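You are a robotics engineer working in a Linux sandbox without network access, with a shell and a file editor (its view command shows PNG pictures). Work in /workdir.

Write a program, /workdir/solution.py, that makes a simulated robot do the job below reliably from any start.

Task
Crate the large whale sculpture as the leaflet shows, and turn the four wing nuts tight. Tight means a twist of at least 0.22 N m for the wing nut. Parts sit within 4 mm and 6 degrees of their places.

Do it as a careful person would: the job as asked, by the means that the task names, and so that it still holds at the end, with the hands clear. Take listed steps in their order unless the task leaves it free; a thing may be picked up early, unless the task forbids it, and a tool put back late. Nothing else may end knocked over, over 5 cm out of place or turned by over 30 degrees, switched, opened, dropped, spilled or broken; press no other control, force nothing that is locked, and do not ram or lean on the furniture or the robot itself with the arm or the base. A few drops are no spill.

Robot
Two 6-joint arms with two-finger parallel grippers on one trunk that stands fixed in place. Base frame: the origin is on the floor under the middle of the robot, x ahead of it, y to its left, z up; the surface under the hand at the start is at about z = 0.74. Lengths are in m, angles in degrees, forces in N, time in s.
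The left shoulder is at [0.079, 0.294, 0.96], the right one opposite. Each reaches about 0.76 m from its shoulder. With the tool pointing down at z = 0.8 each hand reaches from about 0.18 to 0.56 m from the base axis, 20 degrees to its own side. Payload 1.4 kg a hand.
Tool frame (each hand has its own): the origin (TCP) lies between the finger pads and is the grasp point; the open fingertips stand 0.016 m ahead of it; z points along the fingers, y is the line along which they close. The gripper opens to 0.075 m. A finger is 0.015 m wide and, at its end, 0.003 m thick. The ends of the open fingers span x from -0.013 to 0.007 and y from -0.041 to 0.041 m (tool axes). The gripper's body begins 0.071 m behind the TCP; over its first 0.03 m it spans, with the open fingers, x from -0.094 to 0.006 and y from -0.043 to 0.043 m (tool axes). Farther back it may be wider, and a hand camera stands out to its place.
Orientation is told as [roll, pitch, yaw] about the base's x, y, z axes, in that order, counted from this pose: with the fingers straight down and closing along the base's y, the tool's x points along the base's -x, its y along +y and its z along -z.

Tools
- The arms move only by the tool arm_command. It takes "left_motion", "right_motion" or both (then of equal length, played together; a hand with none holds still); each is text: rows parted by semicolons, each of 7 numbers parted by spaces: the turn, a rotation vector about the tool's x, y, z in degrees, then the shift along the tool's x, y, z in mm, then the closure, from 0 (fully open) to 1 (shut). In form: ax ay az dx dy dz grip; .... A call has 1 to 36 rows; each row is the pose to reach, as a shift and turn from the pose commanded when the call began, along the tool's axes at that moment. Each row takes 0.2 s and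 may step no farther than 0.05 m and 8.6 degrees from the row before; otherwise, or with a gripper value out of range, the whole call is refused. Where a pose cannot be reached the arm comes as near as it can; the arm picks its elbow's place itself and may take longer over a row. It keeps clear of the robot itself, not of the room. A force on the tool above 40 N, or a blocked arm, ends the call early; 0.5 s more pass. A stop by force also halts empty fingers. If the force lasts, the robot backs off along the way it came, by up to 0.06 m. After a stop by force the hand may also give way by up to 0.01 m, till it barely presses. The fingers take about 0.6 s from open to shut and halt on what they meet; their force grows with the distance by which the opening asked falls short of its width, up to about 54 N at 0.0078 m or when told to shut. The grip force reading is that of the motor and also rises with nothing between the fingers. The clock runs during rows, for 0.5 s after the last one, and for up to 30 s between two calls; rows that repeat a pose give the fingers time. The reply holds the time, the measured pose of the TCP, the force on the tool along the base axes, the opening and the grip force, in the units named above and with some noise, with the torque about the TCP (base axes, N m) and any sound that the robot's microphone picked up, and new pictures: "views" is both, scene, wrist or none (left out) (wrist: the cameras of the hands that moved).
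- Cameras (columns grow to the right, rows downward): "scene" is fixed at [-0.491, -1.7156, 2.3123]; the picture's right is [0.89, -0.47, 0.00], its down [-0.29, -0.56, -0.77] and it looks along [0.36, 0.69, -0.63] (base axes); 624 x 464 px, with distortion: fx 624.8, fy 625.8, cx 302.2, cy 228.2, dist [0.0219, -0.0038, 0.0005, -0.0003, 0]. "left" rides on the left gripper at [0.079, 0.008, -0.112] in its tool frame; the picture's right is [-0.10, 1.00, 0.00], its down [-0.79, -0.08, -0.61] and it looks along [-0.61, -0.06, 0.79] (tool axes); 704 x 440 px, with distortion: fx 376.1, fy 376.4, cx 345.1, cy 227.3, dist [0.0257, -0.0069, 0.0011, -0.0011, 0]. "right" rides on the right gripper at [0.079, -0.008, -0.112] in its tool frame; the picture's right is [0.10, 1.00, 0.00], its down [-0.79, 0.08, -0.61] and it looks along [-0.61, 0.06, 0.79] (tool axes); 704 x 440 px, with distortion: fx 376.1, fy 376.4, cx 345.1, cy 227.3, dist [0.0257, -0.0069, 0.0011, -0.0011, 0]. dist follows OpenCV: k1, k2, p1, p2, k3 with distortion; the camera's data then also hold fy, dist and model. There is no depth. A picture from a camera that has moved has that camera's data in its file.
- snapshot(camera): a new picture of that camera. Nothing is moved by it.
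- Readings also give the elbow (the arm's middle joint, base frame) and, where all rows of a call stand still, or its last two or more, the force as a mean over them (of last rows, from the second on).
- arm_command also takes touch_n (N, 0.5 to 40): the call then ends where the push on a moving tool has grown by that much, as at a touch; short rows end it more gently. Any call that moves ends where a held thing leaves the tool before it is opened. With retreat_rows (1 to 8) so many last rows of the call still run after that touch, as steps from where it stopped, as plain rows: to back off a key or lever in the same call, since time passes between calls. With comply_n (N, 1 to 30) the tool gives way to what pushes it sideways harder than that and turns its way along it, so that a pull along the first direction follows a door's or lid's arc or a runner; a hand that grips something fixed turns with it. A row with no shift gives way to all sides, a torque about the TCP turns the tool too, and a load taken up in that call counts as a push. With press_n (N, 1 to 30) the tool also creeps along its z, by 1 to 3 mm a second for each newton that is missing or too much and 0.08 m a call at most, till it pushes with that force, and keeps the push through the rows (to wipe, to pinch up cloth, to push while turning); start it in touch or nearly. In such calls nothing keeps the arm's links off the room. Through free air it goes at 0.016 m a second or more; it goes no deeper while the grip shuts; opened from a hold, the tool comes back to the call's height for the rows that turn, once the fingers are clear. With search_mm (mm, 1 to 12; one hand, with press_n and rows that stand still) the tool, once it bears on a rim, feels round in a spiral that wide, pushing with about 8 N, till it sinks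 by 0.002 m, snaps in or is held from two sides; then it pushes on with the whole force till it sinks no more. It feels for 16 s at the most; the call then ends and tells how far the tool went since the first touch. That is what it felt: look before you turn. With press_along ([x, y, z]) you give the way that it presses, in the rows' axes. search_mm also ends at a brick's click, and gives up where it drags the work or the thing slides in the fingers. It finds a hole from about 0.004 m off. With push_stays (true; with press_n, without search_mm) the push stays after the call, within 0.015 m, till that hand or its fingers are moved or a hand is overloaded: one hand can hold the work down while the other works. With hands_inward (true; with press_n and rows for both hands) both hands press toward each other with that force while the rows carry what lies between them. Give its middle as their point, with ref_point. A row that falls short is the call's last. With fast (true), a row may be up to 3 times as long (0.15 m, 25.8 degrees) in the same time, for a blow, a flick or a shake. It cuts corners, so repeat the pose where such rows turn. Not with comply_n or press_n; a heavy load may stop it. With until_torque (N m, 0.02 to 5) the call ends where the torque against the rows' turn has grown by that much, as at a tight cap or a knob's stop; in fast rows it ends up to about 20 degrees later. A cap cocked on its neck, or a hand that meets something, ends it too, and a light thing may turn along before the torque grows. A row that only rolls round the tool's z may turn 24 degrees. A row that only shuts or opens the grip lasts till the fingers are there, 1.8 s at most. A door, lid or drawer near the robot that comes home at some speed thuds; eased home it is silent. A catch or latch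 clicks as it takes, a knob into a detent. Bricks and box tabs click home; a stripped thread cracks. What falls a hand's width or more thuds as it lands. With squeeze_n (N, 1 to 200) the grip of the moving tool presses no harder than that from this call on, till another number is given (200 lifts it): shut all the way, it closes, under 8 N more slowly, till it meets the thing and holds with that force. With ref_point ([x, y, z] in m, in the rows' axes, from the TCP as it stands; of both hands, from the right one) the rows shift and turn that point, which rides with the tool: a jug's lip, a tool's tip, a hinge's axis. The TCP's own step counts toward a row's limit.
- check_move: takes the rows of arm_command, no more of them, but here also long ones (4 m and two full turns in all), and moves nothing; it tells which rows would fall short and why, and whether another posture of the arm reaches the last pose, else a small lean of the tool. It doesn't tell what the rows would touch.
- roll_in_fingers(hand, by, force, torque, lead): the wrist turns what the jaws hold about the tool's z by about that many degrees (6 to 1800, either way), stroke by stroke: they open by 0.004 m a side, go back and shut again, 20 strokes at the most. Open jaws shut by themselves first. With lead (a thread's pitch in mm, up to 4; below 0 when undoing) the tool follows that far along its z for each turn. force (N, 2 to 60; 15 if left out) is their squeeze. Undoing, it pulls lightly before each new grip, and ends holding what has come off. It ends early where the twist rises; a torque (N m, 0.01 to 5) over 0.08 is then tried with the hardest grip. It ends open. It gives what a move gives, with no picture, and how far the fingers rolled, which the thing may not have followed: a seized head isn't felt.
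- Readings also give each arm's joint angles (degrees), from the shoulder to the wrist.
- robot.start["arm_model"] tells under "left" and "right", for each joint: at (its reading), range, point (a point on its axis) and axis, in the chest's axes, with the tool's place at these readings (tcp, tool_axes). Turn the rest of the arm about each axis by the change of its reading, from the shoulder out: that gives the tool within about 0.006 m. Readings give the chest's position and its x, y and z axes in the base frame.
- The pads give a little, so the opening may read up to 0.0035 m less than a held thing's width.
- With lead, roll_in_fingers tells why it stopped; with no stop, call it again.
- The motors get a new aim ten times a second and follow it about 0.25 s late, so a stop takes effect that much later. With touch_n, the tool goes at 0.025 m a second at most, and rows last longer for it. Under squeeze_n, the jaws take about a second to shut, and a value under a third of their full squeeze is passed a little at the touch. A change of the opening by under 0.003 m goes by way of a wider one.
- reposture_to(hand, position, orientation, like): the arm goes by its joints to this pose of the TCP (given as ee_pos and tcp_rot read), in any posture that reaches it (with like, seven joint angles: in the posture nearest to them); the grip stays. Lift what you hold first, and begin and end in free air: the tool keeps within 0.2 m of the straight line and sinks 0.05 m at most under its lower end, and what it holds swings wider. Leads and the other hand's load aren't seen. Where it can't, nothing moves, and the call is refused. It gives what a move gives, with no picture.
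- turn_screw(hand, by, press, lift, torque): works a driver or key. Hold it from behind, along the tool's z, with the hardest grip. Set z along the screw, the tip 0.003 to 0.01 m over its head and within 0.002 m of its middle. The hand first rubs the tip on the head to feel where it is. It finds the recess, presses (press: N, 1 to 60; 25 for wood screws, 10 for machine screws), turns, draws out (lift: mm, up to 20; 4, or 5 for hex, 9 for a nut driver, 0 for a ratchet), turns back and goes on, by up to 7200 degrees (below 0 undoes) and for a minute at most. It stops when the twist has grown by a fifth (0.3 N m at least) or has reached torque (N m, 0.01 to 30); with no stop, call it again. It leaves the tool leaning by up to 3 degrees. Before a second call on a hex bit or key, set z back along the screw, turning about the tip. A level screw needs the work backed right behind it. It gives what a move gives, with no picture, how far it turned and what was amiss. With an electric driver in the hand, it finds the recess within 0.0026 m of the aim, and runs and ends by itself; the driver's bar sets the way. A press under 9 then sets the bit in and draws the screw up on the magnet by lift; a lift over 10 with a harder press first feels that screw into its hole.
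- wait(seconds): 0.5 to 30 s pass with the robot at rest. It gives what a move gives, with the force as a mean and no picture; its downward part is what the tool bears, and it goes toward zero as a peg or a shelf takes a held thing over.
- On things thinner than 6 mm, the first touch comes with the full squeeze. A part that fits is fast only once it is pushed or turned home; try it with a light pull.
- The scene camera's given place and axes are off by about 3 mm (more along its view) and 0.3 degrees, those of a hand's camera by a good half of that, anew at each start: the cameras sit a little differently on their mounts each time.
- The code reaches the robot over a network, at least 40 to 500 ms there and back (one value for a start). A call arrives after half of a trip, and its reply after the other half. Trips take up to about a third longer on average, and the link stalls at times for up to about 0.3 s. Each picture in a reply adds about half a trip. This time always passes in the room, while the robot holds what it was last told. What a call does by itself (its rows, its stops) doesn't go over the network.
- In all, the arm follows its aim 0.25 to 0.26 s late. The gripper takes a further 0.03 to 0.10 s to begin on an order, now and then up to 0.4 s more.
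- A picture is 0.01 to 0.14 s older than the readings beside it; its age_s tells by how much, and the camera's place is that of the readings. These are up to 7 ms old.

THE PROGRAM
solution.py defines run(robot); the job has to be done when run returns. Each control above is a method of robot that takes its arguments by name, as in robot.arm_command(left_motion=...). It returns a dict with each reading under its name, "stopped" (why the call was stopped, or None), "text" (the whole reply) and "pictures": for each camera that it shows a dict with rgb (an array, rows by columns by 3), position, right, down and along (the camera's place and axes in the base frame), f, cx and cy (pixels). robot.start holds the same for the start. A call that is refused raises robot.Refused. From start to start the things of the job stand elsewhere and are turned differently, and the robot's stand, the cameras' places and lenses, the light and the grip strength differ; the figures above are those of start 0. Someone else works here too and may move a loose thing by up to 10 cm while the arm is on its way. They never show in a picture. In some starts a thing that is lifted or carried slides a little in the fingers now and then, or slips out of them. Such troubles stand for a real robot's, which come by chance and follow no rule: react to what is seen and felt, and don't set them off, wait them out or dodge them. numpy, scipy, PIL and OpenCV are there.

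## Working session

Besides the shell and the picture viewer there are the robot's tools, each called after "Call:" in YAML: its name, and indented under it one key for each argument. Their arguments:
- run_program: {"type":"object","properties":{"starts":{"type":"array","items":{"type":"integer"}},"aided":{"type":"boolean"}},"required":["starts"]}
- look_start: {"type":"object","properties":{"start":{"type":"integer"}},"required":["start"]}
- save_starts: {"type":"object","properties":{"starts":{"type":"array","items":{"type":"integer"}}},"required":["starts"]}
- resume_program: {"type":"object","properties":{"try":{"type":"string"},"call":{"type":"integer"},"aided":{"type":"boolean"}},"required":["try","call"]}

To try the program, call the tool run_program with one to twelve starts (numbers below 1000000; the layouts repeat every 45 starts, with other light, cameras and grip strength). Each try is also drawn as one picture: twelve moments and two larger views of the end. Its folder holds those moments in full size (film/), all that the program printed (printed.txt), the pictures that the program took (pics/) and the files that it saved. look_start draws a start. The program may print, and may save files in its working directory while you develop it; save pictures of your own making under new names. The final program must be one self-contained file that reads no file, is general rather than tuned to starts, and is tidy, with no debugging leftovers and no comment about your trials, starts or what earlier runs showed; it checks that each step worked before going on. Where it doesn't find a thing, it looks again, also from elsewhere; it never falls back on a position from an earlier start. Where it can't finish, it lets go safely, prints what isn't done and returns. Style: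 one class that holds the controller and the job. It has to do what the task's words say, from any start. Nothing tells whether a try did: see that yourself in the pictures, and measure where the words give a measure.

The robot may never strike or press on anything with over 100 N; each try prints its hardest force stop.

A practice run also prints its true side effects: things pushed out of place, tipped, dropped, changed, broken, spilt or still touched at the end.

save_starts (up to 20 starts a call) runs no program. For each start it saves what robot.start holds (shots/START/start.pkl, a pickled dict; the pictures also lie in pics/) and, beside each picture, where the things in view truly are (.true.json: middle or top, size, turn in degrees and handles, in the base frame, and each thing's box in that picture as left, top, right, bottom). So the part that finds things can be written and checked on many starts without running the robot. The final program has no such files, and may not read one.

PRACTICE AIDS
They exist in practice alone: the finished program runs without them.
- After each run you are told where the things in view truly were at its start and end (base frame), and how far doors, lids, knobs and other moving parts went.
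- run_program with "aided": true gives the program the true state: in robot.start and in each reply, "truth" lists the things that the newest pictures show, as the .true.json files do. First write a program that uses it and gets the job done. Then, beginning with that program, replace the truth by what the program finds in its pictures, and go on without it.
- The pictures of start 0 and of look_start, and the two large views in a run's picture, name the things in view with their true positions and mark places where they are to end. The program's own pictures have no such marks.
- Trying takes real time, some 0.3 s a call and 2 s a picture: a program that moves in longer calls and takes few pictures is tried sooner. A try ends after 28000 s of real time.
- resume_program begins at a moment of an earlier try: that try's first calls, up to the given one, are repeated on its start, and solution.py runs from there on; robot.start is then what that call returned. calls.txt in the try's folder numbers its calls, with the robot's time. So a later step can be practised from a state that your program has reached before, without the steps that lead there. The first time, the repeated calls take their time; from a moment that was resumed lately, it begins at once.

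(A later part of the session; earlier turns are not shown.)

```bash
cd /workdir && sed -n 1,400p src/g_job.py
```

```text
# ---------------------------------------------------------------- the controller and the job

BENCH = np.array([[-260, -600], [268, 580]]) * MM       # where the loose parts may lie
OPEN = 0.075
STANDOFF = 0.035                                        # how far back along the fingers a grasp begins
PLAY = 0.011                                            # how much wider than a part the fingers come to it
FELL_SHORT = "it fell short"
SQUEEZE = 30                                            # the cost of a grasp at which the hand may brush something
PARKED = np.radians([-8, -22, 106, 78, 90, 0])
AROUND_NUT = 0.052                                      # the opening at which the fingers pass round a nut's wings
TIGHT = 0.4                                             # N m beyond a nut's running twist; the job asks for 0.22
ROLL = 12 * DEG                                         # how far a flat part leans as it is fed into its seat
# How it is fed in by its two low corners: the rows that each stage takes; the corners' heights, their gaps to the side wall
# and the first one's gap to the end wall (mm); the share of the roll; the first one's push on the end wall, on the side wall
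# and downward, and the second one's on the side wall and downward (N).
DIP = np.array([(0, 6.0, 14.0, 3, 3.0, 2.5, 1.0, 0.0, 0.0, 0.0, 0.0, 0.0),
                (2, 2.0, 10.0, 3, 3.0, 2.5, 1.0, 0.0, 0.0, 0.0, 0.0, 0.0),
                (2, -1.5, 7.0, 3, 3.0, 2.5, 1.0, 0.0, 0.0, 0.8, 0.0, 0.0),
                (1, -1.5, 7.0, 3, 3.0, 2.5, 1.0, 0.0, 0.0, 0.8, 0.0, 0.0),
                (2, -3.5, 5.5, 0, 2.5, 2.5, 1.0, 0.0, 1.8, 0.8, 0.0, 0.0),
                (1, -3.5, 5.5, 0, 2.5, 2.5, 1.0, 0.0, 1.8, 0.8, 0.0, 0.0),
                (2, -4.0, 5.0, 0, 2.5, 2.5, 1.0, 0.0, 0.6, 1.2, 0.0, 0.0),
                (2, -4.0, 5.0, 0, 2.5, 0.0, 1.0, 1.8, 0.4, 0.4, 0.0, 0.0),
                (1, -4.0, 5.0, 0, 2.5, 0.0, 1.0, 1.8, 0.4, 0.4, 0.0, 0.0),
                (3, -4.0, -1.5, 0, 2.5, 0.0, 1.0, 0.8, 0.4, 0.6, 0.0, 0.6),
                (2, -4.0, -3.5, 0, 0.0, 0.0, 1.0, 0.4, 0.4, 0.6, 1.5, 0.7),
                (1, -4.0, -3.5, 0, 0.0, 0.0, 1.0, 0.4, 0.4, 0.6, 1.5, 0.7),
                (3, -6.0, -6.0, 0, 0.0, 0.0, 0.5, 0.0, 0.4, 1.0, 0.4, 1.0),
                (3, -12.0, -12.0, 0, 0.0, 0.0, 0.0, 0.0, 0.0, 0.7, 0.0, 0.7),
                (1, -12.0, -12.0, 0, 0.0, 0.0, 0.0, 0.0, 0.0, 0.7, 0.0, 0.7)])
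NO_MOVE = Record(cost=np.inf)


def cheaper(*moves):
    return min(moves, key=lambda move: move.cost)


class Crater:
    def __init__(self, robot):
        self.robot, self.kit, self.room, self.stand = robot, make_kit(), room_shape(), stand_shape()
        self.steps = make_steps(self.kit)
        self.arms = [Record(name=name, side=side, at=k * ARM_STATES, balls=hand_balls(side), q=None, play=np.zeros(6),
                            sag=np.zeros(6), grip=0.0, held=None, mat=None, lookouts=lookouts(side))
                     for k, (name, side) in enumerate((("left", -1), ("right", 1)))]
        self.left, self.right = self.arms
        self.x = np.tile(np.concatenate([mean for mean, _ in ERRORS]), 2)
        self.P = np.diag(np.tile(np.concatenate([sd for _, sd in ERRORS]), 2) ** 2)
        for axis, (where, doubt) in enumerate(((0.46, 0.07), (-0.07, 0.08), (0.74 - TABLE * MM, 0.004))):
            both = [arm.at + ROOT.start + axis for arm in self.arms]
            self.x[both] = -where
            self.P[np.ix_(both, both)] += doubt ** 2
        self.things, self.ghosts, self.floor = [], [], TABLE * MM
        self.base = self.add_thing(self.kit.base, pose(), np.zeros((6, 6)))
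        self.read(robot.start)
        for arm in self.arms:
            arm.aim = chain(arm.side, arm.q)[6]
            self.find_mount(arm, robot.start["pictures"][arm.name])

    # ------------------------------------------------------------ readings and the filter

    def call(self, control, **arguments):
        reply = getattr(self.robot, control)(**arguments)
        self.read(reply)
        return reply

    def read(self, reply):
        """Takes in the readings; the joint angles are rounded, so the tool's pose is used to refine them."""
        for arm in self.arms:
            q = np.radians(np.delete(reply[arm.name + "_joint angles"], 2))
            R = Rotation.from_euler("xyz", reply[arm.name + "_tcp_rot"], degrees=True).as_matrix() * (-1, 1, -1)
            frames = chain(arm.side, q)
            weights = np.repeat([1 / (0.05 * MM), 1 / (0.03 * DEG)], 3)
            A = np.vstack([jacobian(arm.side, frames) * weights[:, None], np.eye(6) * weights[3]])
            miss = offset(frames[6], pose(reply[arm.name + "_ee_pos"], R)) * weights
            q = q + np.linalg.lstsq(A, np.r_[miss, np.zeros(6)], rcond=None)[0]
            if arm.q is not None:
                self.note_motion(arm, q - arm.q)
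            arm.q, arm.width = q, reply[arm.name + "_gripper_width"]
            arm.force = np.array(reply.get(arm.name + "_mean force", reply[arm.name + "_wrist_force"]))
            arm.torque = np.array(reply[arm.name + "_torque"])

    def note_motion(self, arm, step):
        """The joints' play is taken up against the motion, and what held only for the last posture fades."""
        step = np.where(np.abs(step) > 0.06 * DEG, step, 0)
        arm.play = np.clip(arm.play - step / (0.3 * DEG), -1, 1)
        keep, local = np.exp(-norm(step) / (40 * DEG)), np.arange(LOCAL.start, LOCAL.stop) + arm.at
        self.x[local] *= keep
        self.P[local] *= keep
        self.P[:, local] *= keep
        self.P[local, local] += (1 - keep ** 2) * ERRORS[1][1] ** 2

    def add_thing(self, part, T, cov):
        thing = Record(part=part, at=len(self.P), arm=None, seat=None, lost=False, grudges=np.zeros(2 * len(part.grasps)))
        self.P = np.pad(self.P, (0, 6))
        self.things.append(thing)
        self.reset(thing, T, cov)
        return thing

    def reset(self, thing, T, cov, arm=None):
        """Forgets what was known of the thing's pose; T is in the tool's frame if an arm holds it."""
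        own = slice(thing.at, thing.at + 6)
        self.P[own], self.P[:, own] = 0, 0
        self.P[own, own] = cov
        thing.T, thing.arm = T, arm

    def joint_errors(self, arm, q):
        """How far the joints are from their readings, and what each of the filter's terms adds to that."""
        torque = weight_torques(arm.side, chain(arm.side, q), arm.held.part.weight if arm.held else 0.0)
        terms = np.stack(np.broadcast_arrays(1.0, 1.0, arm.play, torque, np.tanh(torque / 0.05)), -2)
        return (terms * self.x[arm.at:arm.at + ROOT.start].reshape(5, 6)).sum(-2), terms

    def root(self, arm):
        errors = self.x[arm.at:][ROOT]
        return shifted(swung(pose(), errors[3:], shoulder(arm.side)), errors[:3])

    def frames(self, arm, q=None):
        """The true frames of the arm's joints and of its tool at the readings q."""
        q = arm.q if q is None else q
        root = self.root(arm)
        frames = [root @ F for F in chain(arm.side, q + self.joint_errors(arm, q)[0])]
        return frames[:6] + [nudge(frames[6], self.x[arm.at:][TOOL])]

    def tool(self, arm, q=None):
        return self.frames(arm, q)[6]

    def readings_for(self, arm, T):
        """The readings at which the tool is truly at T; not finite where it cannot get there."""
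        q = joints_for(arm.side, inv(self.root(arm)) @ T @ inv(nudge(pose(), self.x[arm.at:][TOOL])))
        return q - self.joint_errors(arm, q)[0]

    def tool_jacobian(self, arm):
        """How the filter's state nudges the tool, in its own axes."""
        frames, H = self.frames(arm), np.zeros((6, len(self.P)))
        own = H[:, arm.at:arm.at + ARM_STATES]
        own[:, :ROOT.start] = np.tile(jacobian(arm.side, frames), 5) * self.joint_errors(arm, arm.q)[1].ravel()
        own[:, ROOT] = adjoint(inv(frames[6]) @ pose(frames[0][:3, 3]))
        own[:, TOOL] = np.eye(6)
        return H

    def where(self, thing):
        return self.tool(thing.arm) @ thing.T if thing.arm else thing.T

    def sight_jacobian(self, arm, thing):
        """How the filter's state nudges the thing as the arm's camera sees it, in the thing's axes."""
        H = np.zeros((6, len(self.P)))
        H[:, thing.at:thing.at + 6] = np.eye(6)
        if thing.arm is not arm:
            H -= adjoint(inv(self.where(thing)) @ self.tool(arm)) @ self.tool_jacobian(arm)
            if thing.arm:
                H += adjoint(inv(thing.T)) @ self.tool_jacobian(thing.arm)
        return H

    def update(self, H, S, step, info):
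        """The Kalman update for a sighting whose nudge had the covariance S and came out as step."""
        gain = np.linalg.solve(S, H @ self.P).T
        change = gain @ step
        self.P = self.P - gain @ (S - np.linalg.inv(np.linalg.inv(S) + info)) @ gain.T
        self.P = (self.P + self.P.T) / 2
        self.x = self.x + change[:len(self.x)]
        for thing in self.things:
            thing.T = nudge(thing.T, change[thing.at:thing.at + 6])

    # ------------------------------------------------------------ seeing

    def find_mount(self, arm, picture):
        """Finds where the camera sits on the hand from the open fingers in its picture."""
        u, _, v = np.linalg.svd(np.c_[picture["right"], picture["down"], picture["along"]])
        view, shape, doubt = make_view(picture), fingertip_shape(), spread(2.2, 0.01)
        view.T = inv(arm.aim) @ pose(picture["position"], u @ v)
        start = climb(lambda tries, blur: self.support([view], shape, tries, blur), pose(), doubt, (6, 4, 2, 1))[0]
        fit = fit_shape([view], shape, pose(), doubt, (), (4, 3, 2), start)
        arm.mount = view.T = inv(fit.T) @ view.T if fit.share > 0.7 else view.T
        arm.lens = Record(f=view.f, c=view.c, dist=view.dist, free=view.free & 1 - silhouette(view, finger_bodies(0), 12))

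    def picture(self, arm):
        """A new view from the arm's camera, with the robot's own parts masked."""
        for _ in range(4):
            before = np.array([a.q for a in self.arms])
            reply = self.call("arm_command", views="wrist", **{arm.name + "_motion": f"0 0 0 0 0 0 {arm.grip:.3f}"})
            if np.abs([a.q for a in self.arms] - before).max() < 0.2 * DEG:
                break
        view = make_view(reply["pictures"][arm.name])
        view.arm = arm
        view.T = self.tool(arm) @ arm.mount
        bodies = [apply(self.tool(arm), corners) for corners in finger_bodies(arm.width)]
        view.free &= 1 - silhouette(view, bodies, 5)
        other = self.other(arm)
        middles, radii = self.balls(other, other.q, other.width)
        view.free &= 1 - silhouette(view, middles[:, None] + radii[:, None, None] * CUBE * 0.85, 6)
        rows, columns = np.indices(view.free.shape)
        rays = np.dstack([(np.dstack([columns, rows]) - view.c) / view.f, np.ones(rows.shape)]) @ view.T[:3, :3].T
        view.free &= ~self.under_platform(arm, view.T[:3, 3], rays)
        return view

    def under_platform(self, arm, eyes, rays):
        """Which downward rays meet the robot's own platform, which stands out over the bench."""
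        x, _, z = apply(self.root(arm), PLATFORM_EDGE)
        return (rays[..., 2] < 0) & (eyes[..., 2] > z) & ((x - eyes[..., 0]) * rays[..., 2] < (z - eyes[..., 2]) * rays[..., 0])

    def other(self, arm):
        return self.right if arm is self.left else self.left

    def scenery(self, *but):
        return [(t.part.shape, self.where(t)) for t in self.things if not any(t is b for b in but)]

    def track(self, view, thing, least=0.6, start=None):
        """Fits a thing to the newest view; if enough of its edges are there, the filter learns from it."""
        arm, shape = view.arm, thing.part.shape
        view.T = self.tool(arm) @ arm.mount
        T, others, H = self.where(thing), self.scenery(thing), self.sight_jacobian(arm, thing)
        S = H @ self.P @ H.T + spread(0.08, 0.03)
        points, tangents = visible_edges(view, shape, T, others)
        if len(points) < 12:
            return Record(found=False, share=0.0, seen=0.0)
        J = pixel_jacobian(view, points, trace(view, points, tangents, T)[1], T)
        doubt = np.sqrt(((J @ S) * J).sum(1).mean())
        fits = [fit_shape([view], shape, T, S, others, (5, 3, 2, 2) if doubt > 1 else (3, 2, 2), start)]
        if start is None and fits[0].share < 0.92:
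            cov = 4 * S + spread(0.3, 0.03)
            sizes, ways = np.linalg.eigh(np.linalg.cholesky(cov).T @ J.T @ J @ np.linalg.cholesky(cov) / len(J))
            ways = (np.linalg.cholesky(cov) @ ways / np.sqrt(np.maximum(sizes, 1))).T[-3:]
            starts = [nudge(T, way * pixels_off) for way in ways for pixels_off in (3, -3)]
            mask = view.free & 1 - self.cover(view, thing)
            blurs = [blur for blur in (8, 4, 2) if blur < 3 * max(doubt, 0.7)] + [1]
            starts.append(climb(lambda tries, blur: self.support([view], shape, tries, blur, [mask]), T, cov, blurs)[0])
            fits += [fit_shape([view], shape, T, cov, others, (3, 2, 2), start) for start in starts]
        for fit in fits:
            fit.step = offset(T, fit.T)
            fit.surprise = fit.step @ np.linalg.solve(S, fit.step)
        fit = max(fits, key=lambda f: f.share - 0.001 * f.surprise)
        fit.found = fit.share > least + 0.002 * fit.surprise and fit.seen > 10
        if fit.found:
            if fit.surprise > 25:
                self.doubt(arm, thing, fit.surprise / 12)
                return self.track(view, thing, least, fit.T)
            info = fit.info * min(1.0, (100 / fit.seen) ** 0.5) * fit.share ** 6
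            self.update(H, S, fit.step, info @ np.linalg.inv(np.eye(6) + spread(0.05, 0.02) @ info))
        return fit

    def doubt(self, arm, thing, factor):
        """Widens the filter's doubt about an arm and a thing after a sighting that it did not expect."""
        scale = np.ones(len(self.P))
        scale[arm.at:arm.at + ARM_STATES] = scale[thing.at:thing.at + 6] = factor ** 0.5
        self.P = self.P * np.outer(scale, scale)

    def cover(self, view, thing):
        """The mask of the things that are nearer to the camera than this one, or stand on it."""
        eye = view.T[:3, 3]
        far = np.inf if thing is self.base else norm(apply(self.where(thing), thing.part.shape.middle) - eye)
        bodies = [apply(T, corners) for shape, T in self.scenery(thing, self.base) for corners in shape.corners]
        return silhouette(view, [body for body in bodies if norm(body.mean(0) - eye) < far])

    @staticmethod
    def support(views, shape, tries, blur, masks=None):
        """How well the views bear out the shape's edges at each of the poses in tries."""
        found = [edge_support(v, shape, tries, blur, masks and masks[k]) for k, v in enumerate(views)]
        strength, number = np.sum(found, 0)
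        return strength / (number + 0.25)

    def colours(self, view):
        """Masks of the bench's green mat and of the parts' colours, judged against the mat's own tint."""
        if not hasattr(view, "masks"):
            red, blue, light = tints(view)
            green = (red < -0.04) & (blue < 0.06) & (light > 3.6) & (view.free > 0)
            if green.sum() > 20000 or view.arm.mat is None:
                view.arm.mat = [np.median(image[green]) for image in (red, blue, light)]
            red, blue, light = red - view.arm.mat[0], blue - view.arm.mat[1], light - view.arm.mat[2]
            masks = dict(mat=(red < 0.09) & (blue < 0.1) & (light > -1.0) & (light < 0.5),
                         wood=(red > 0.14) & (blue < 0.1) & (red < 0.95), red=red > 0.62,
                         grey=(red > 0.08) & (red < 0.5) & (blue > -0.08 + 0.2 * red))
            view.masks = {name: mask.astype(np.uint8) & view.free for name, mask in masks.items()}
            view.masks["mat"] = cv2.erode(view.masks["mat"], np.ones((5, 5), np.uint8))
        return view.masks

    def detect(self, views, part, rests, area, count=1, but=(), level=TABLE * MM):
        """Searches the views for parts of one kind that rest in the area and are not yet known; the best come first."""
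        shape, others = part.shape, self.scenery(*but)
        pitch = float(np.clip(norm(shape.half) / 12, 3.5 * MM, 7 * MM))
        bodies = [body for s, P in others for corners in s.corners if (body := apply(P, corners))[:, 2].max() > level + 2 * MM]
        blank = [view.free & 1 - silhouette(view, bodies, 1) for view in views]
        tries = []
        for rest in rests:
            reach = norm(apply(rest, np.vstack(shape.corners))[:, :2]).max()
            period = part.period if rest is part.rests[0] else 2 * np.pi
            yaws = np.arange(0, period, np.clip(1.5 * pitch / reach, 3 * DEG, 15 * DEG))
            tries.append(self.plausible(views, blank, part, grid(area, pitch, level), about(2, yaws) @ rest))
        tries = np.concatenate(tries)
        scores = np.zeros((len(views), len(tries)))
        for k, (view, mask) in enumerate(zip(views, blank)):
            own = self.colour_votes([view], [mask], part, apply(tries, shape.core[:10]))[0] > 0.45
            if own.any():
                strength, number = edge_support(view, shape, tries[own], 3, mask, 60)
                scores[k, own] = (strength - 0.3 * number) / (number + 0.3)
        total, found = (np.maximum(scores, 0) ** 2).sum(0), []
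        for _ in range(4 * count + 6 if len(tries) else 0):
            best = total.argmax()
            if total[best] < 0.01 or sum(fit.share > 0.85 for fit in found) >= count:
                break
            T, k = tries[best], scores[:, best].argmax()
            total[norm(offset(T, tries) / np.repeat([2.5 * pitch, 0.5], 3)) < 1] = 0
            fit = self.rate(views, blank, part, self.refine(views[k], part, T, pitch, others, blank[k]), others)
            rivals = [f for f in found if distance(shape, apply(inv(f.T) @ fit.T, shape.core)).min() < 1 * MM]
            if fit.share > 0.78 and fit.merit > max([8] + [f.merit for f in rivals]):
                found = [f for f in found if not any(f is rival for rival in rivals)] + [fit]
                if fit.share > 0.85:
                    total[distance(shape, apply(inv(fit.T) @ tries, shape.core[:8])).min(1) < 4 * MM] = 0
        return sorted(found, key=lambda f: -f.merit)[:count]

    def colour_votes(self, views, blank, part, points):
        """For sets of points within a part: the best share of its colour in any view, and the worst share of mat."""
        votes = []
        for view, mask in zip(views, blank):
            at = cells(view, project(view, points))
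            masks = self.colours(view)
            votes.append([(masks[part.colour][at] & mask[at]).mean(-1), masks["mat"][at].mean(-1)])
        return np.max(votes, 0)

    def plausible(self, views, blank, part, places, turns):
        """The poses, of all turns at all places, at which the pictures show the part's colour."""
        core = apply(turns, part.shape.core)
        central = core[0, np.argmin(norm(core[0, :, :2]))] * EZ
        ring = central + np.c_[circle(0.25 * part.shape.half[:2].min(), n=5), np.zeros(5)]
        coloured, mat = self.colour_votes(views, blank, part, places[:, None] + ring)
        places = places[(coloured > 0.1) & (mat < 0.7)]
        tries = []
        for T, points in zip(turns, core):
            left = places
            for count, least, most in ((5, 0.3, 0.5), (16, 0.5, 0.26)):
                coloured, mat = self.colour_votes(views, blank, part, left[:, None] + points[:count])
                left = left[(coloured > least) & (mat < most)]
            tries.append(shifted(T, left))
        return np.concatenate(tries)

    def refine(self, view, part, T, pitch, others, mask):
        """Fits a rough find to a view."""
        shape = part.shape
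        swing = min(pitch / norm(shape.half[:2]) / DEG, 12)
        rise, tilt = (1.0, 0.3) if T[2, 2] > 0.9 else (4.0, 4.0)
        cov = spread(np.array([pitch / MM, pitch / MM, rise]), np.array([tilt, tilt, swing]), T[:3, :3].T)
        start = climb(lambda tries, blur: self.support([view], shape, tries, blur, [mask]), T, cov, (2, 1), 120)[0]
        return fit_shape([view], shape, T, 2 * cov, others, (3, 2, 2), start).T

    def rate(self, views, blank, part, T, others):
        """Weighs what all views say for the pose T and for those that look nearly like it, and gives the best."""
        shape, cov, fits = part.shape, spread(2.2, 0.7), []
        for view, mask in zip(views, blank):
            if len(visible_edges(view, shape, T, others)[0]) > 25:
                start = climb(lambda tries, blur: self.support([view], shape, tries, blur, [mask]), T, cov, (3, 1), 100)[0]
                near = max((fit_shape([view], shape, T, cov, others, (3, 2), s) for s in (start, T)), key=lambda f: f.share)
                fits.append([fit_shape([view], shape, near.T @ guise, cov, others, (2,)) for guise in part.guises])
        if not fits:
            return Record(T=T, merit=0.0, share=0.0, lead=0.0)
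        seen, share = np.moveaxis([[(f.seen, f.share) for f in row] for row in fits], -1, 0)
        merits = (seen * (share - 0.6)).sum(0)
        k = merits.argmax()
        weights = seen[:, k] * share[:, k] ** 6 + 1e-9
        T = T @ part.guises[k]
        T = nudge(T, weights @ offset(T, np.array([row[k].T for row in fits])) / weights.sum())
        return Record(T=T, merit=merits[k], share=seen[:, k] @ share[:, k] / (seen[:, k].sum() + 1),
                      lead=merits[k] - np.delete(merits, k).max(initial=0))

    @staticmethod
    def resting(T, shift_mm, turn_deg):
        """The covariance of a thing that rests on something level."""
        return spread(np.array([shift_mm, shift_mm, 0.4]), np.array([0.25, 0.25, turn_deg]), T[:3, :3].T)

    def find_base(self, view):
        """Searches one view for the base while the arm's errors are still unknown."""
        shape, H = self.kit.base.shape, self.sight_jacobian(view.arm, self.base)
        S = H @ self.P @ H.T + spread(1, 0.1)
        tries = nudge(pose(), np.random.default_rng(0).standard_normal((30000, 6)) @ np.linalg.cholesky(S).T * 1.1)
        coloured, mat = self.colour_votes([view], [view.free], self.kit.base, apply(tries, PLATE_POINTS))
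        tries = tries[(coloured > 0.35) & (mat < 0.15)]
        if not len(tries):
            return False
        scores = self.support([view], shape, tries, 8)
        near = np.linalg.inv(np.linalg.inv(S) + np.linalg.inv(spread(np.array([8, 8, 15]), np.array([3, 3, 3]))))
        fits = []
        for _ in range(10):
            T = tries[scores.argmax()]
            scores[norm(tries[:, :2, 3] - T[:2, 3]) < 12 * MM] = 0
            start = climb(lambda tries, blur: self.support([view], shape, tries, blur), T, near, (6, 4, 3, 2))[0]
            fits.append(fit_shape([view], shape, pose(), S, (), (6, 4, 3, 2, 2), start))
        best = max(fits, key=lambda f: f.share * f.seen / (f.seen + 100))
        return best.seen > 200 and self.track(view, self.base, 0.6, best.T).found

    # ------------------------------------------------------------ keeping clear

    def balls(self, arm, q, width, held=False):
        """Balls that cover the hand and forearm at the readings q, with points on what the hand holds."""
        frames = self.frames(arm, q)
        local, radii = spread_hand(arm.balls, width)
        if held and arm.held:
            shape = arm.held.part.shape
            skin = np.vstack([*shape.corners, shape.edges[::3, :3]])
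            local, radii = np.vstack([local, apply(arm.held.T, skin)]), np.r_[radii, np.zeros(len(skin))]
        middles, more = arm_balls(frames)
        return np.concatenate([apply(frames[6], local), middles], -2), np.r_[radii, more]
```

```bash
cd /workdir && sed -n 400,780p src/g_job.py
```

```text
        return np.concatenate([apply(frames[6], local), middles], -2), np.r_[radii, more]

    def clearance(self, arm, q, width, scenery, held=False, beside=None):
        """The least gap, up to 40 mm, between the arm and anything else, for each posture in q.
        beside holds the postures of the other arm to reckon with, if not its present one."""
        middles, radii = self.balls(arm, q, width, held)
        gaps = gaps_to([(self.room, pose()), (self.stand, self.root(arm)), *scenery], middles, radii, 40 * MM)
        gaps = np.minimum(gaps, middles[..., 2] - self.floor - radii + 1 * MM).min(-1)
        # The robot keeps its own distance from its body, and goes by its readings in that.
        local, sizes = spread_hand(arm.balls[::3], width)
        gaps = np.minimum(gaps, gaps_to([(self.stand, pose())], apply(chain(arm.side, q)[6], local), sizes + 8 * MM, 40 * MM).min(-1))
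        other = self.other(arm)
        others, sizes = self.balls(other, np.atleast_2d(other.q if beside is None else beside), other.width, True)
        mine, its = (radii > 7 * MM) | (radii < 2 * MM), (sizes > 7 * MM) | (sizes < 2 * MM)
        apart = cdist(others[:, its].reshape(-1, 3), middles[..., mine, :].reshape(-1, 3)) - np.tile(sizes[its], len(others))[:, None]
        return np.minimum(gaps, (apart.min(0).reshape(*gaps.shape, -1) - radii[mine]).min(-1) - 20 * MM)

    def obstacles(self, *but):
        return self.scenery(*but, *[a.held for a in self.arms if a.held]) + self.ghosts

    # ------------------------------------------------------------ moving

    def send(self, arm, aims, grip=None, **options):
        """Sends joint aims as rows. Returns why the motion was stopped, if it was."""
        arm.grip = arm.grip if grip is None else grip
        poses = chain(arm.side, np.array(aims))[6]
        while len(poses):
            steps = offset(arm.aim, poses[:36])
            turned = np.cumsum(norm(offset(np.concatenate([[arm.aim], poses[:len(steps) - 1]]), poses[:36])[:, 3:]))
            steps = steps[turned < 175 * DEG]
            rows = np.c_[steps[:, 3:] / DEG, steps[:, :3] / MM, np.full(len(steps), arm.grip)]
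            text = ";".join(" ".join(f"{v:.3f}" for v in row) for row in rows)
            reply = self.call("arm_command", **{arm.name + "_motion": text}, **options)
            short = "out of reach" in reply["text"] and np.abs(steps).max() > 1e-4
            if reply["stopped"] or short:
                arm.aim = chain(arm.side, arm.q)[6]
                self.feel_hold(arm)
                return reply["stopped"] or FELL_SHORT
            arm.aim, poses = poses[len(steps) - 1], poses[len(steps):]
        return None

    def aim_of(self, arm):
        return joints_for(arm.side, arm.aim)

    def follow(self, arm, path, pace=45 * MM, grip=None, hold=0, **options):
        """Goes along a path of readings, at most pace a row."""
        path = np.vstack([arm.q, path])
        poses = chain(arm.side, path)[6]
        steps = offset(poses[:-1], poses[1:])
        pace = np.broadcast_to(pace, len(path))[1:]
        turns = np.maximum(norm(steps[:, 3:]), np.abs(np.diff(path, axis=0)).max(1))
        time = np.r_[0, np.cumsum(np.maximum(norm(steps[:, :3]) / pace, turns / (pace / MM * 0.11 + 2) / DEG))]
        count = max(1, int(np.ceil(time[-1] + min(time[-1] // 2, 2))))
        marks = np.cumsum(np.minimum(np.minimum(np.arange(1, count + 1), np.arange(count, 0, -1)), 3))
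        rows = np.stack([np.interp(marks / marks[-1] * time[-1], time, joint) for joint in path.T], 1)
        rows[-1] = path[-1]
        return self.drive(arm, rows, grip, hold, **options)

    def drive(self, arm, rows, grip=None, hold=0, push=None, wait=False, **options):
        """Goes through readings, one a row, aiming ahead of each joint by what its friction holds it back.
        push holds the force and torque, about the TCP, that the hand is to bear on something with in each row.
        With wait, the fingers are set before the arm moves."""
        aims, first, way = [], arm.q, np.clip((self.aim_of(arm) - arm.q - arm.sag) / friction(arm.side, arm.q), -1, 1)
        for last, q in zip([first, *rows], rows):
            way = np.where(np.abs(q - last) > 0.04 * DEG, np.sign(q - last), 0.7 * way if len(rows) == 1 else way)
            aims.append(q + arm.sag + friction(arm.side, q) * way)
        if push is not None:
            for k, wrench in enumerate(np.broadcast_to(push, (len(rows), 6))):
                frames = self.frames(arm, rows[k])
                aims[k] = aims[k] + (wrench.reshape(2, 3) @ frames[6][:3, :3]).ravel() @ jacobian(arm.side, frames) / STIFFNESS
        aims = self.within_limits(arm, aims + aims[-1:] * hold, 3 if options.get("fast") else 1)
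        stopped = self.send(arm, [self.aim_of(arm)] * bool(wait) + aims, grip, **options)
        if push is None and not stopped:
            self.learn_sag(arm, np.where(np.abs(arm.q - first) > 0.15 * DEG, way, np.nan))
        return stopped

    def within_limits(self, arm, aims, stride):
        """The aims, with more of them where a step would be too long for one row."""
        result, last = [], self.aim_of(arm)
        for q in aims:
            q = within_range(arm.side, q)
            step = offset(chain(arm.side, last)[6], chain(arm.side, q)[6])
            count = int(max(norm(step[:3]) / (48 * MM), norm(step[3:]) / (8.3 * DEG)) / stride) + 1
            result += [last + (q - last) * (k + 1) / count for k in range(count)]
            last = q
        return result

    def learn_sag(self, arm, way):
        """What is left of the aim's lead beside friction is the load's doing."""
        lead, trail = self.aim_of(arm) - arm.q, friction(arm.side, arm.q)
        moving = np.where(np.isnan(way), arm.sag, lead - trail * np.nan_to_num(way))
        arm.sag = np.clip(arm.sag + 0.3 * (moving - arm.sag), lead - 1.5 * trail, lead + 1.5 * trail).clip(-1.5 * DEG, 1.5 * DEG)

    def line(self, arm, goal, start=None):
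        """The readings along the straight way of the tool to a goal."""
        start = self.tool(arm) if start is None else start
        step = offset(start, goal)
        count = 2 + int(max(norm(step[:3]) / (8 * MM), norm(step[3:]) / (4 * DEG)))
        return self.readings_for(arm, nudge(start, np.outer(np.arange(1, count + 1) / count, step)))

    def slide(self, arm, goal, pace=15 * MM, **options):
        return self.follow(arm, self.line(arm, goal), pace, **options)

    def settle(self, arm, goal, within, point=(0, 0, 0), tries=5):
        """Corrects the tool till a point that rides with it is within so many metres of where it belongs."""
        for attempt in range(tries + 1):
            miss = norm((apply(self.tool(arm), point) - apply(goal, point)) * (1, 1, 0.5))
            if miss < within or attempt == tries:
                return miss
            self.follow(arm, self.readings_for(arm, goal), 6 * MM)

    def set_opening(self, arm, width, **options):
        return self.send(arm, [self.aim_of(arm)], float(np.clip(1 - width / OPEN, 0, 1)), **options)

    def raised(self, arm, q):
        """Postures above and behind q through which the arm may come to it or leave it."""
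        T, result = self.tool(arm, q), []
        inward = unit((self.frames(arm, q)[0][:3, 3] - T[:3, 3]) * (1, 1, 0))
        for height in (T[2, 3] + 0.05, T[2, 3] + 0.11, 0.27):
            tries = shifted(T, EZ * max(height - T[2, 3], 0.02) + np.outer(np.arange(-2, 12) * 0.02, inward))
            postures = self.readings_for(arm, tries)
            costs = strain(postures) + np.abs(np.arange(-2, 12)) * 0.15
            if np.isfinite(costs.min()):
                result.append(postures[costs.argmin()])
        return result

    def escape(self, arm, q, width, scenery):
        """Small steps from the readings q toward open space."""
        ways = unit([(x, y, z) for x in (-1, 0, 1) for y in (-1, 0, 1) for z in (0, 1, 3) if x or y or z]) * 0.021
        path, gap = [q], self.clearance(arm, q, width, scenery, True)
        while gap < 25 * MM and len(path) < 7:
            tries = self.readings_for(arm, shifted(self.tool(arm, path[-1]), np.multiply.outer((1 / 3, 2 / 3, 1), ways)))
            gaps = self.clearance(arm, tries, width, scenery, True)
            usable = np.isfinite(strain(tries[-1])) & (gaps.min(0) > gap - 1 * MM)
            if not usable.any():
                break
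            best = np.where(usable, gaps.mean(0) + 0.3 * ways[:, 2], -np.inf).argmax()
            path, gap = path + [tries[-1, best]], gaps[-1, best]
        return path

    def detours(self, arm, q, width, scenery):
        """A few postures round the readings q toward which the room grows fastest."""
        sizes = np.outer(np.linspace(0.3, 2, 300), np.radians([8, 8, 8, 12, 12, 15]))
        steps = np.random.default_rng(0).standard_normal((300, 6)) * sizes
        steps = steps[np.isfinite(strain(q + steps))]
        gaps = self.clearance(arm, q + np.multiply.outer((0.15, 0.3, 0.6, 1), steps), width, scenery, True)
        return q + steps[np.argsort(-gaps.sum(0) - 3 * gaps.min(0))[:3]]

    def route(self, arm, goal, width):
        """The shortest of some ways through joint space that keeps clear, with the gap at each of its steps."""
        scenery, start = self.obstacles(), arm.q
        ends = self.tool(arm, np.array([start, goal]))[:, :3, 3]
        gaps_at_ends = self.clearance(arm, np.array([start, goal]), width, scenery, True)
        middles, known = [[], *[[np.radians([a, 5, 75, 75, 90, a])] for a in (0, 30)]], {}

        def leg(a, b):
            key = (a.tobytes(), b.tobytes())
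            if key not in known:
                length = norm(np.subtract(*self.tool(arm, np.array([a, b]))[:, :3, 3]))
                count = 2 + int(max(np.abs(b - a).max() / (3 * DEG), length / 0.012))
                path = a + np.outer(np.arange(1, count + 1) / count, b - a)
                gaps = self.clearance(arm, path, width, scenery, True)
                away = norm(self.tool(arm, path)[:, None, :3, 3] - ends)
                wanted = np.minimum((gaps_at_ends - 3 * MM + 0.2 * away).min(1), 28 * MM)
                known[key] = Record(path=path, gaps=gaps, spare=(gaps - wanted).min())
            return known[key]

        def exits(end, wide):
            firsts = [[end], self.escape(arm, end, width, scenery)]
            firsts = firsts[:1 + (len(firsts[1]) > 1)] + [[end, q] for q in (self.detours(arm, end, width, scenery) if wide else ())]
            return [first + more for first in firsts for more in [[]] + [[q] for q in self.raised(arm, first[-1])]]

        spare, best = -np.inf, None
        for wide in (False, True):
            outs, ins = exits(start, wide), exits(goal, wide)
            ways = [a + m + b[::-1] for a in outs for b in ins for m in middles]
            ways.sort(key=lambda way: norm(np.diff(way, axis=0) * (1, 1, 1, 0.6, 0.5, 0.3)).sum() + 0.05 * len(way))
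            for way in ways:
                pairs = list(zip(way, way[1:]))
                if spare < 0 and all(leg(a, b).spare > spare for a, b in [pairs[-1], *pairs]):
                    best = [leg(a, b) for a, b in pairs]
                    spare = min(part.spare for part in best)
            gaps = np.concatenate([part.gaps for part in best])
            if spare >= 0 or gaps.min() >= min(4 * MM, gaps_at_ends.min() - 3 * MM):
                return np.vstack([part.path for part in best]), gaps
        raise RuntimeError("there is no clear way for the " + arm.name + " arm")

    def make_room(self, arm, postures):
        """Parks the other arm if it is in the way of these postures."""
        near, parked = (self.clearance(arm, postures, OPEN, [], True, beside) for beside in (None, PARKED))
        if (near < np.minimum(parked, 15 * MM)).any() and not self.other(arm).held:
            self.park(self.other(arm))

    def travel(self, arm, goal, width=None):
        """Goes to the readings goal by a clear way, slowly where it is narrow, with the fingers set to a width first."""
        other, load, width = self.other(arm), arm.held, arm.width if width is None else width
        if goal is not PARKED:
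            self.make_room(arm, goal)
        change, widest = not arm.held and abs(width - arm.width) > 2 * MM, max(width, arm.width)
        if change and self.clearance(arm, arm.q, widest, self.obstacles()) < 4 * MM:
            self.follow(arm, self.escape(arm, arm.q, widest, self.obstacles()), 12 * MM)
        for last in (goal is PARKED or self.parked(other) or other.held, True):
            try:
                path, gaps = self.route(arm, goal, width)
                pace = np.clip(8 * MM + 1.1 * np.r_[gaps[0], gaps], 12 * MM, 45 * MM)
                if stopped := self.follow(arm, path, pace, 1 - width / OPEN if change else None, wait=change):
                    raise RuntimeError(f"the {arm.name} arm was stopped on its way: {stopped}")
                return self.arrive(arm, goal)
            except RuntimeError:
                if last or arm.held is not load:
                    raise
                self.park(other)

    def arrive(self, arm, goal):
        """An arm that ends a free motion far from its goal has lost track of its aim, and takes it up anew."""
        if norm(self.tool(arm)[:3, 3] - self.tool(arm, goal)[:3, 3]) > 12 * MM and norm(arm.force) < 7:
            arm.aim, arm.sag = chain(arm.side, arm.q)[6], np.zeros(6)
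            self.follow(arm, [goal], 10 * MM)

    @staticmethod
    def parked(arm):
        return np.abs(PARKED - arm.q).max() < 4 * DEG

    def park(self, arm):
        """Folds the arm out of the way at its own side."""
        if not self.parked(arm):
            self.travel(arm, PARKED)

    def vantage(self, arm, points, ranges, slant, beside=None):
        """The best posture, or None, from which the camera sees these points; slant gives the cost of each line of sight."""
        target, other = points.mean(0), self.other(arm)
        heading = np.arctan2(*(target - self.frames(arm)[0][:3, 3])[1::-1])
        turns = np.array([tool_turn(heading / DEG + yaw, tilt) for yaw in range(-105, 106, 15) for tilt in range(-20, 56, 10)])
        ray = arm.mount[:3, :3] @ unit([*((np.array((345, 95)) - arm.lens.c) / arm.lens.f), 1])
        tries = np.concatenate([pose(target - turns @ (arm.mount[:3, 3] + r * ray), turns) for r in ranges])
        postures = np.vstack([arm.q, self.readings_for(arm, tries)])
        postures = postures[np.isfinite(strain(postures))]
        cameras = self.tool(arm, postures) @ arm.mount
        sights = target - cameras[:, :3, 3]
        costs = (strain(postures) + slant(unit(sights)) + 0.1 * norm(postures - arm.q) + 0.2 * (norm(postures - arm.q) > 0)
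                 + 4 * np.maximum(norm(sights) - ranges[0], 0))
        shown = self.sight(arm, cameras, points) > 0
        order = np.argsort(costs + 4 * (1 - shown.mean(1)))[:120]
        order = order[self.clearance(arm, postures[order], 0.02, self.obstacles(), True, beside) > 25 * MM]
        middles, radii = self.balls(other, other.q if beside is None else np.atleast_2d(beside)[-1], other.width)
        for k in order:
            eye = cameras[k, :3, 3]
            rays = unit(points - eye)
            along = np.clip((middles - eye) @ rays.T, 0, norm(points - eye))
            shown[k] &= (norm(middles[:, None] - eye - along[..., None] * rays) > radii[:, None] + 3 * MM).all(0)
            for shape, T in self.obstacles():
                shown[k] &= ~hidden(shape, apply(inv(T), eye), apply(inv(T), points))
        order = order[shown[order].any(1)]
        return postures[min(order, key=lambda k: costs[k] + 4 * (1 - shown[k].mean()))] if len(order) else None

    def look_at(self, arm, points, ranges):
        """Takes the camera to a good place above some points; the view, or None if there is no such place."""
        goal = self.vantage(arm, np.atleast_2d(points), ranges, lambda sights: 4 * (1 + sights[:, 2]), PARKED)
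        if goal is None:
            return None
        self.park(self.other(arm))
        self.travel(arm, goal, None if arm.held else 0.0)
        return self.picture(arm)

    # ------------------------------------------------------------ finding things

    def scan(self, points, wishes):
        """Takes the view that shows the most of the points that are wished for, and lessens the wish for these."""
        options = []
        for arm in self.arms:
            cameras = self.tool(arm, arm.lookouts) @ arm.mount
            some = np.flatnonzero(wishes > 0.02 * wishes.max())[::1 + len(points) // 500]
            gains = self.sight(arm, cameras, points[some]) @ wishes[some]
            way = norm(arm.lookouts - arm.q) + 2.0 * (not self.parked(self.other(arm)))
            options += [(gains[k] / (1 + 0.15 * way[k]), arm, arm.lookouts[k]) for k in np.argsort(-gains)[:60]]
        for _, arm, goal in sorted(options, key=lambda option: -option[0]):
            if self.clearance(arm, goal, 0.0, self.obstacles(), True, PARKED) > 30 * MM:
                self.park(self.other(arm))
                self.travel(arm, goal, None if arm.held else 0.0)
                view = self.picture(arm)
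                self.track(view, self.base)
                view.T = self.tool(arm) @ arm.mount
                shown = np.minimum(2 * self.sight(arm, view.T, points), 1)
                for shape, T in self.scenery():
                    shown[hidden(shape, apply(inv(T), view.T[:3, 3]), apply(inv(T), points))] *= 0.4
                wishes *= 1 - 0.8 * shown
                return view
        raise RuntimeError("no arm can get to a place to look from")

    def sight(self, arm, cameras, points):
        """How well each camera pose shows each point past the shut fingers, from 0 to 1."""
        local = apply(inv(cameras), points)
        steep = (cameras[..., None, 2, 3] - points[:, 2]) / norm(local)
        inside = arm.lens.free[cells(arm.lens, pixels(arm.lens, local))] * (local[..., 2] > 0.05)
        inside *= ~self.under_platform(arm, cameras[..., None, :3, 3], points - cameras[..., None, :3, 3])
        return inside * np.clip(0.36 / norm(local), 0, 1) ** 2 * steep ** 2

    def keep_high(self, high):
        """While a tall thing may stand anywhere, the hands stay above its height."""
        self.floor = (TABLE + 90 * high) * MM

    def first_sight(self, arm):
        """Looks for the base, to learn the arm's errors."""
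        for x, y, reach in ((0, 0, 0.45), (-0.06, -0.09, 0.45), (0.06, 0.09, 0.45), (0.08, -0.08, 0.35), (-0.08, 0.08, 0.35)):
            view = self.look_at(arm, (x, y, 0), (reach, reach + 0.05, reach - 0.05))
            if view and self.find_base(view):
                return
        raise RuntimeError("the " + arm.name + " hand's camera does not find the base")

    def inspect(self, views, parts, near, reach):
        """Takes a close look at the likeliest place, within about reach of near, that is neither bare nor explained."""
        points = grid(self.bench, 4 * MM, (TABLE + 3) * MM)
        bodies = [apply(T, corners) for shape, T in self.scenery() for corners in shape.corners]
        worth, coloured = 1.0 * (gaps_to([(self.room, pose()), *self.scenery()], points, 0.0, 8 * MM) > 5 * MM), False
        for view in views:
            at, masks, known = cells(view, project(view, points)), self.colours(view), silhouette(view, bodies, 3)
            shown = (view.free[at] > 0) & (known[at] == 0)
            coloured = coloured | shown & np.any([masks[part.colour][at] for part in parts], 0)
            worth *= (1 - masks["mat"][at]) * np.where(shown & (norm(points - view.T[:3, 3]) < 0.28), 0.15, 1)
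            worth *= np.where(norm(points - getattr(view, "target", EZ)) < 0.03, 0.1, 1)
        image = (worth * (0.3 + coloured)).reshape(len(np.unique(points[:, 1])), -1)
        worth = (cv2.GaussianBlur(image, (0, 0), 1.8) - 0.7 * cv2.GaussianBlur(image, (0, 0), 9)).ravel()
        target = points[(worth * np.exp(-(norm(points[:, :2] - near[:2]) / reach) ** 2)).argmax()]
        for arm in self.arms if target[1] > 0.06 else self.arms[::-1]:
            if view := self.look_at(arm, target + CUBE * (0.02, 0.02, 0), (0.21, 0.26, 0.32, 0.4)):
                self.track(view, self.base)
                view.T, view.target = self.tool(arm) @ arm.mount, target
                return views.append(view)

    def survey(self):
        """Looks over the bench till all parts are found; those that are not count as lost."""
        kit, points = self.kit, grid(BENCH, 15 * MM, (TABLE + 2) * MM)
        wishes, views, missing = 1.0 * (distance(kit.base.shape, points) > 0), [], []
        self.keep_high(True)
        for arm in self.arms:
            self.first_sight(arm)
        for looks in (9, 1, 2, 2, 2, 2):
            views += [self.scan(points, wishes) for _ in range(looks)]
            for _ in range(2 if missing else 0):
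                self.inspect(views, missing, np.zeros(3), 0.5)
            fine = grid(BENCH, 5 * MM, TABLE * MM)
            bare = np.any([self.colours(view)["mat"][cells(view, project(view, fine))] for view in views], 0)
            self.bench = np.percentile(fine[bare, :2], (0.3, 99.7), 0)
            missing = self.identify(views)
            self.keep_high(any(part is not kit.nut for part in missing))
            if not missing:
                break
            inside = (np.clip(points[:, :2], *self.bench) == points[:, :2]).all(1)
            mat = np.any([self.colours(view)["mat"][cells(view, project(view, points))] for view in views], 0)
            wishes = np.where(mat, 0.05, 1) * inside * (gaps_to(self.scenery(), points, 0.0, 8 * MM) > 5 * MM) * (wishes + 0.05)
        self.keep_high(False)
        for name, (filled, empty) in kit.racks.items():
            if among(filled, missing):
                raise LookupError("the rack of " + name + " slats cannot be found")
            rack = self.of_kind(filled)[0]
            rack.part = empty
            for place in rack_places():
                self.add_thing(getattr(kit, name), rack.T @ place, self.resting(rack.T, 3, 1))
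        for part in missing:
            self.add_thing(part, pose(-EZ), spread(1, 1)).lost = True

    def identify(self, views):
        """Searches the views for the parts that are not yet known, the large ones first; gives those still missing."""
        kit = self.kit
        wanted = [(kit.racks["long"][0], 1), (kit.racks["short"][0], 1), (kit.lid, 1), (kit.whale, 1), (kit.post, 4),
                  (kit.cradle, 2), (kit.nut, 4)]
        for part, count in wanted:
            for rests in (part.rests[:1], part.rests[1:]):
                missing = count - len(self.of_kind(part))
                for fit in self.detect(views, part, rests, self.bench + [[-0.015], [0.015]], missing) if missing and rests else ():
                    self.add_thing(part, fit.T, self.resting(fit.T, 3, 2))
        return [part for part, count in wanted for _ in range(count - len(self.of_kind(part)))]

    def of_kind(self, part):
        return [thing for thing in self.things if thing.part is part]
```

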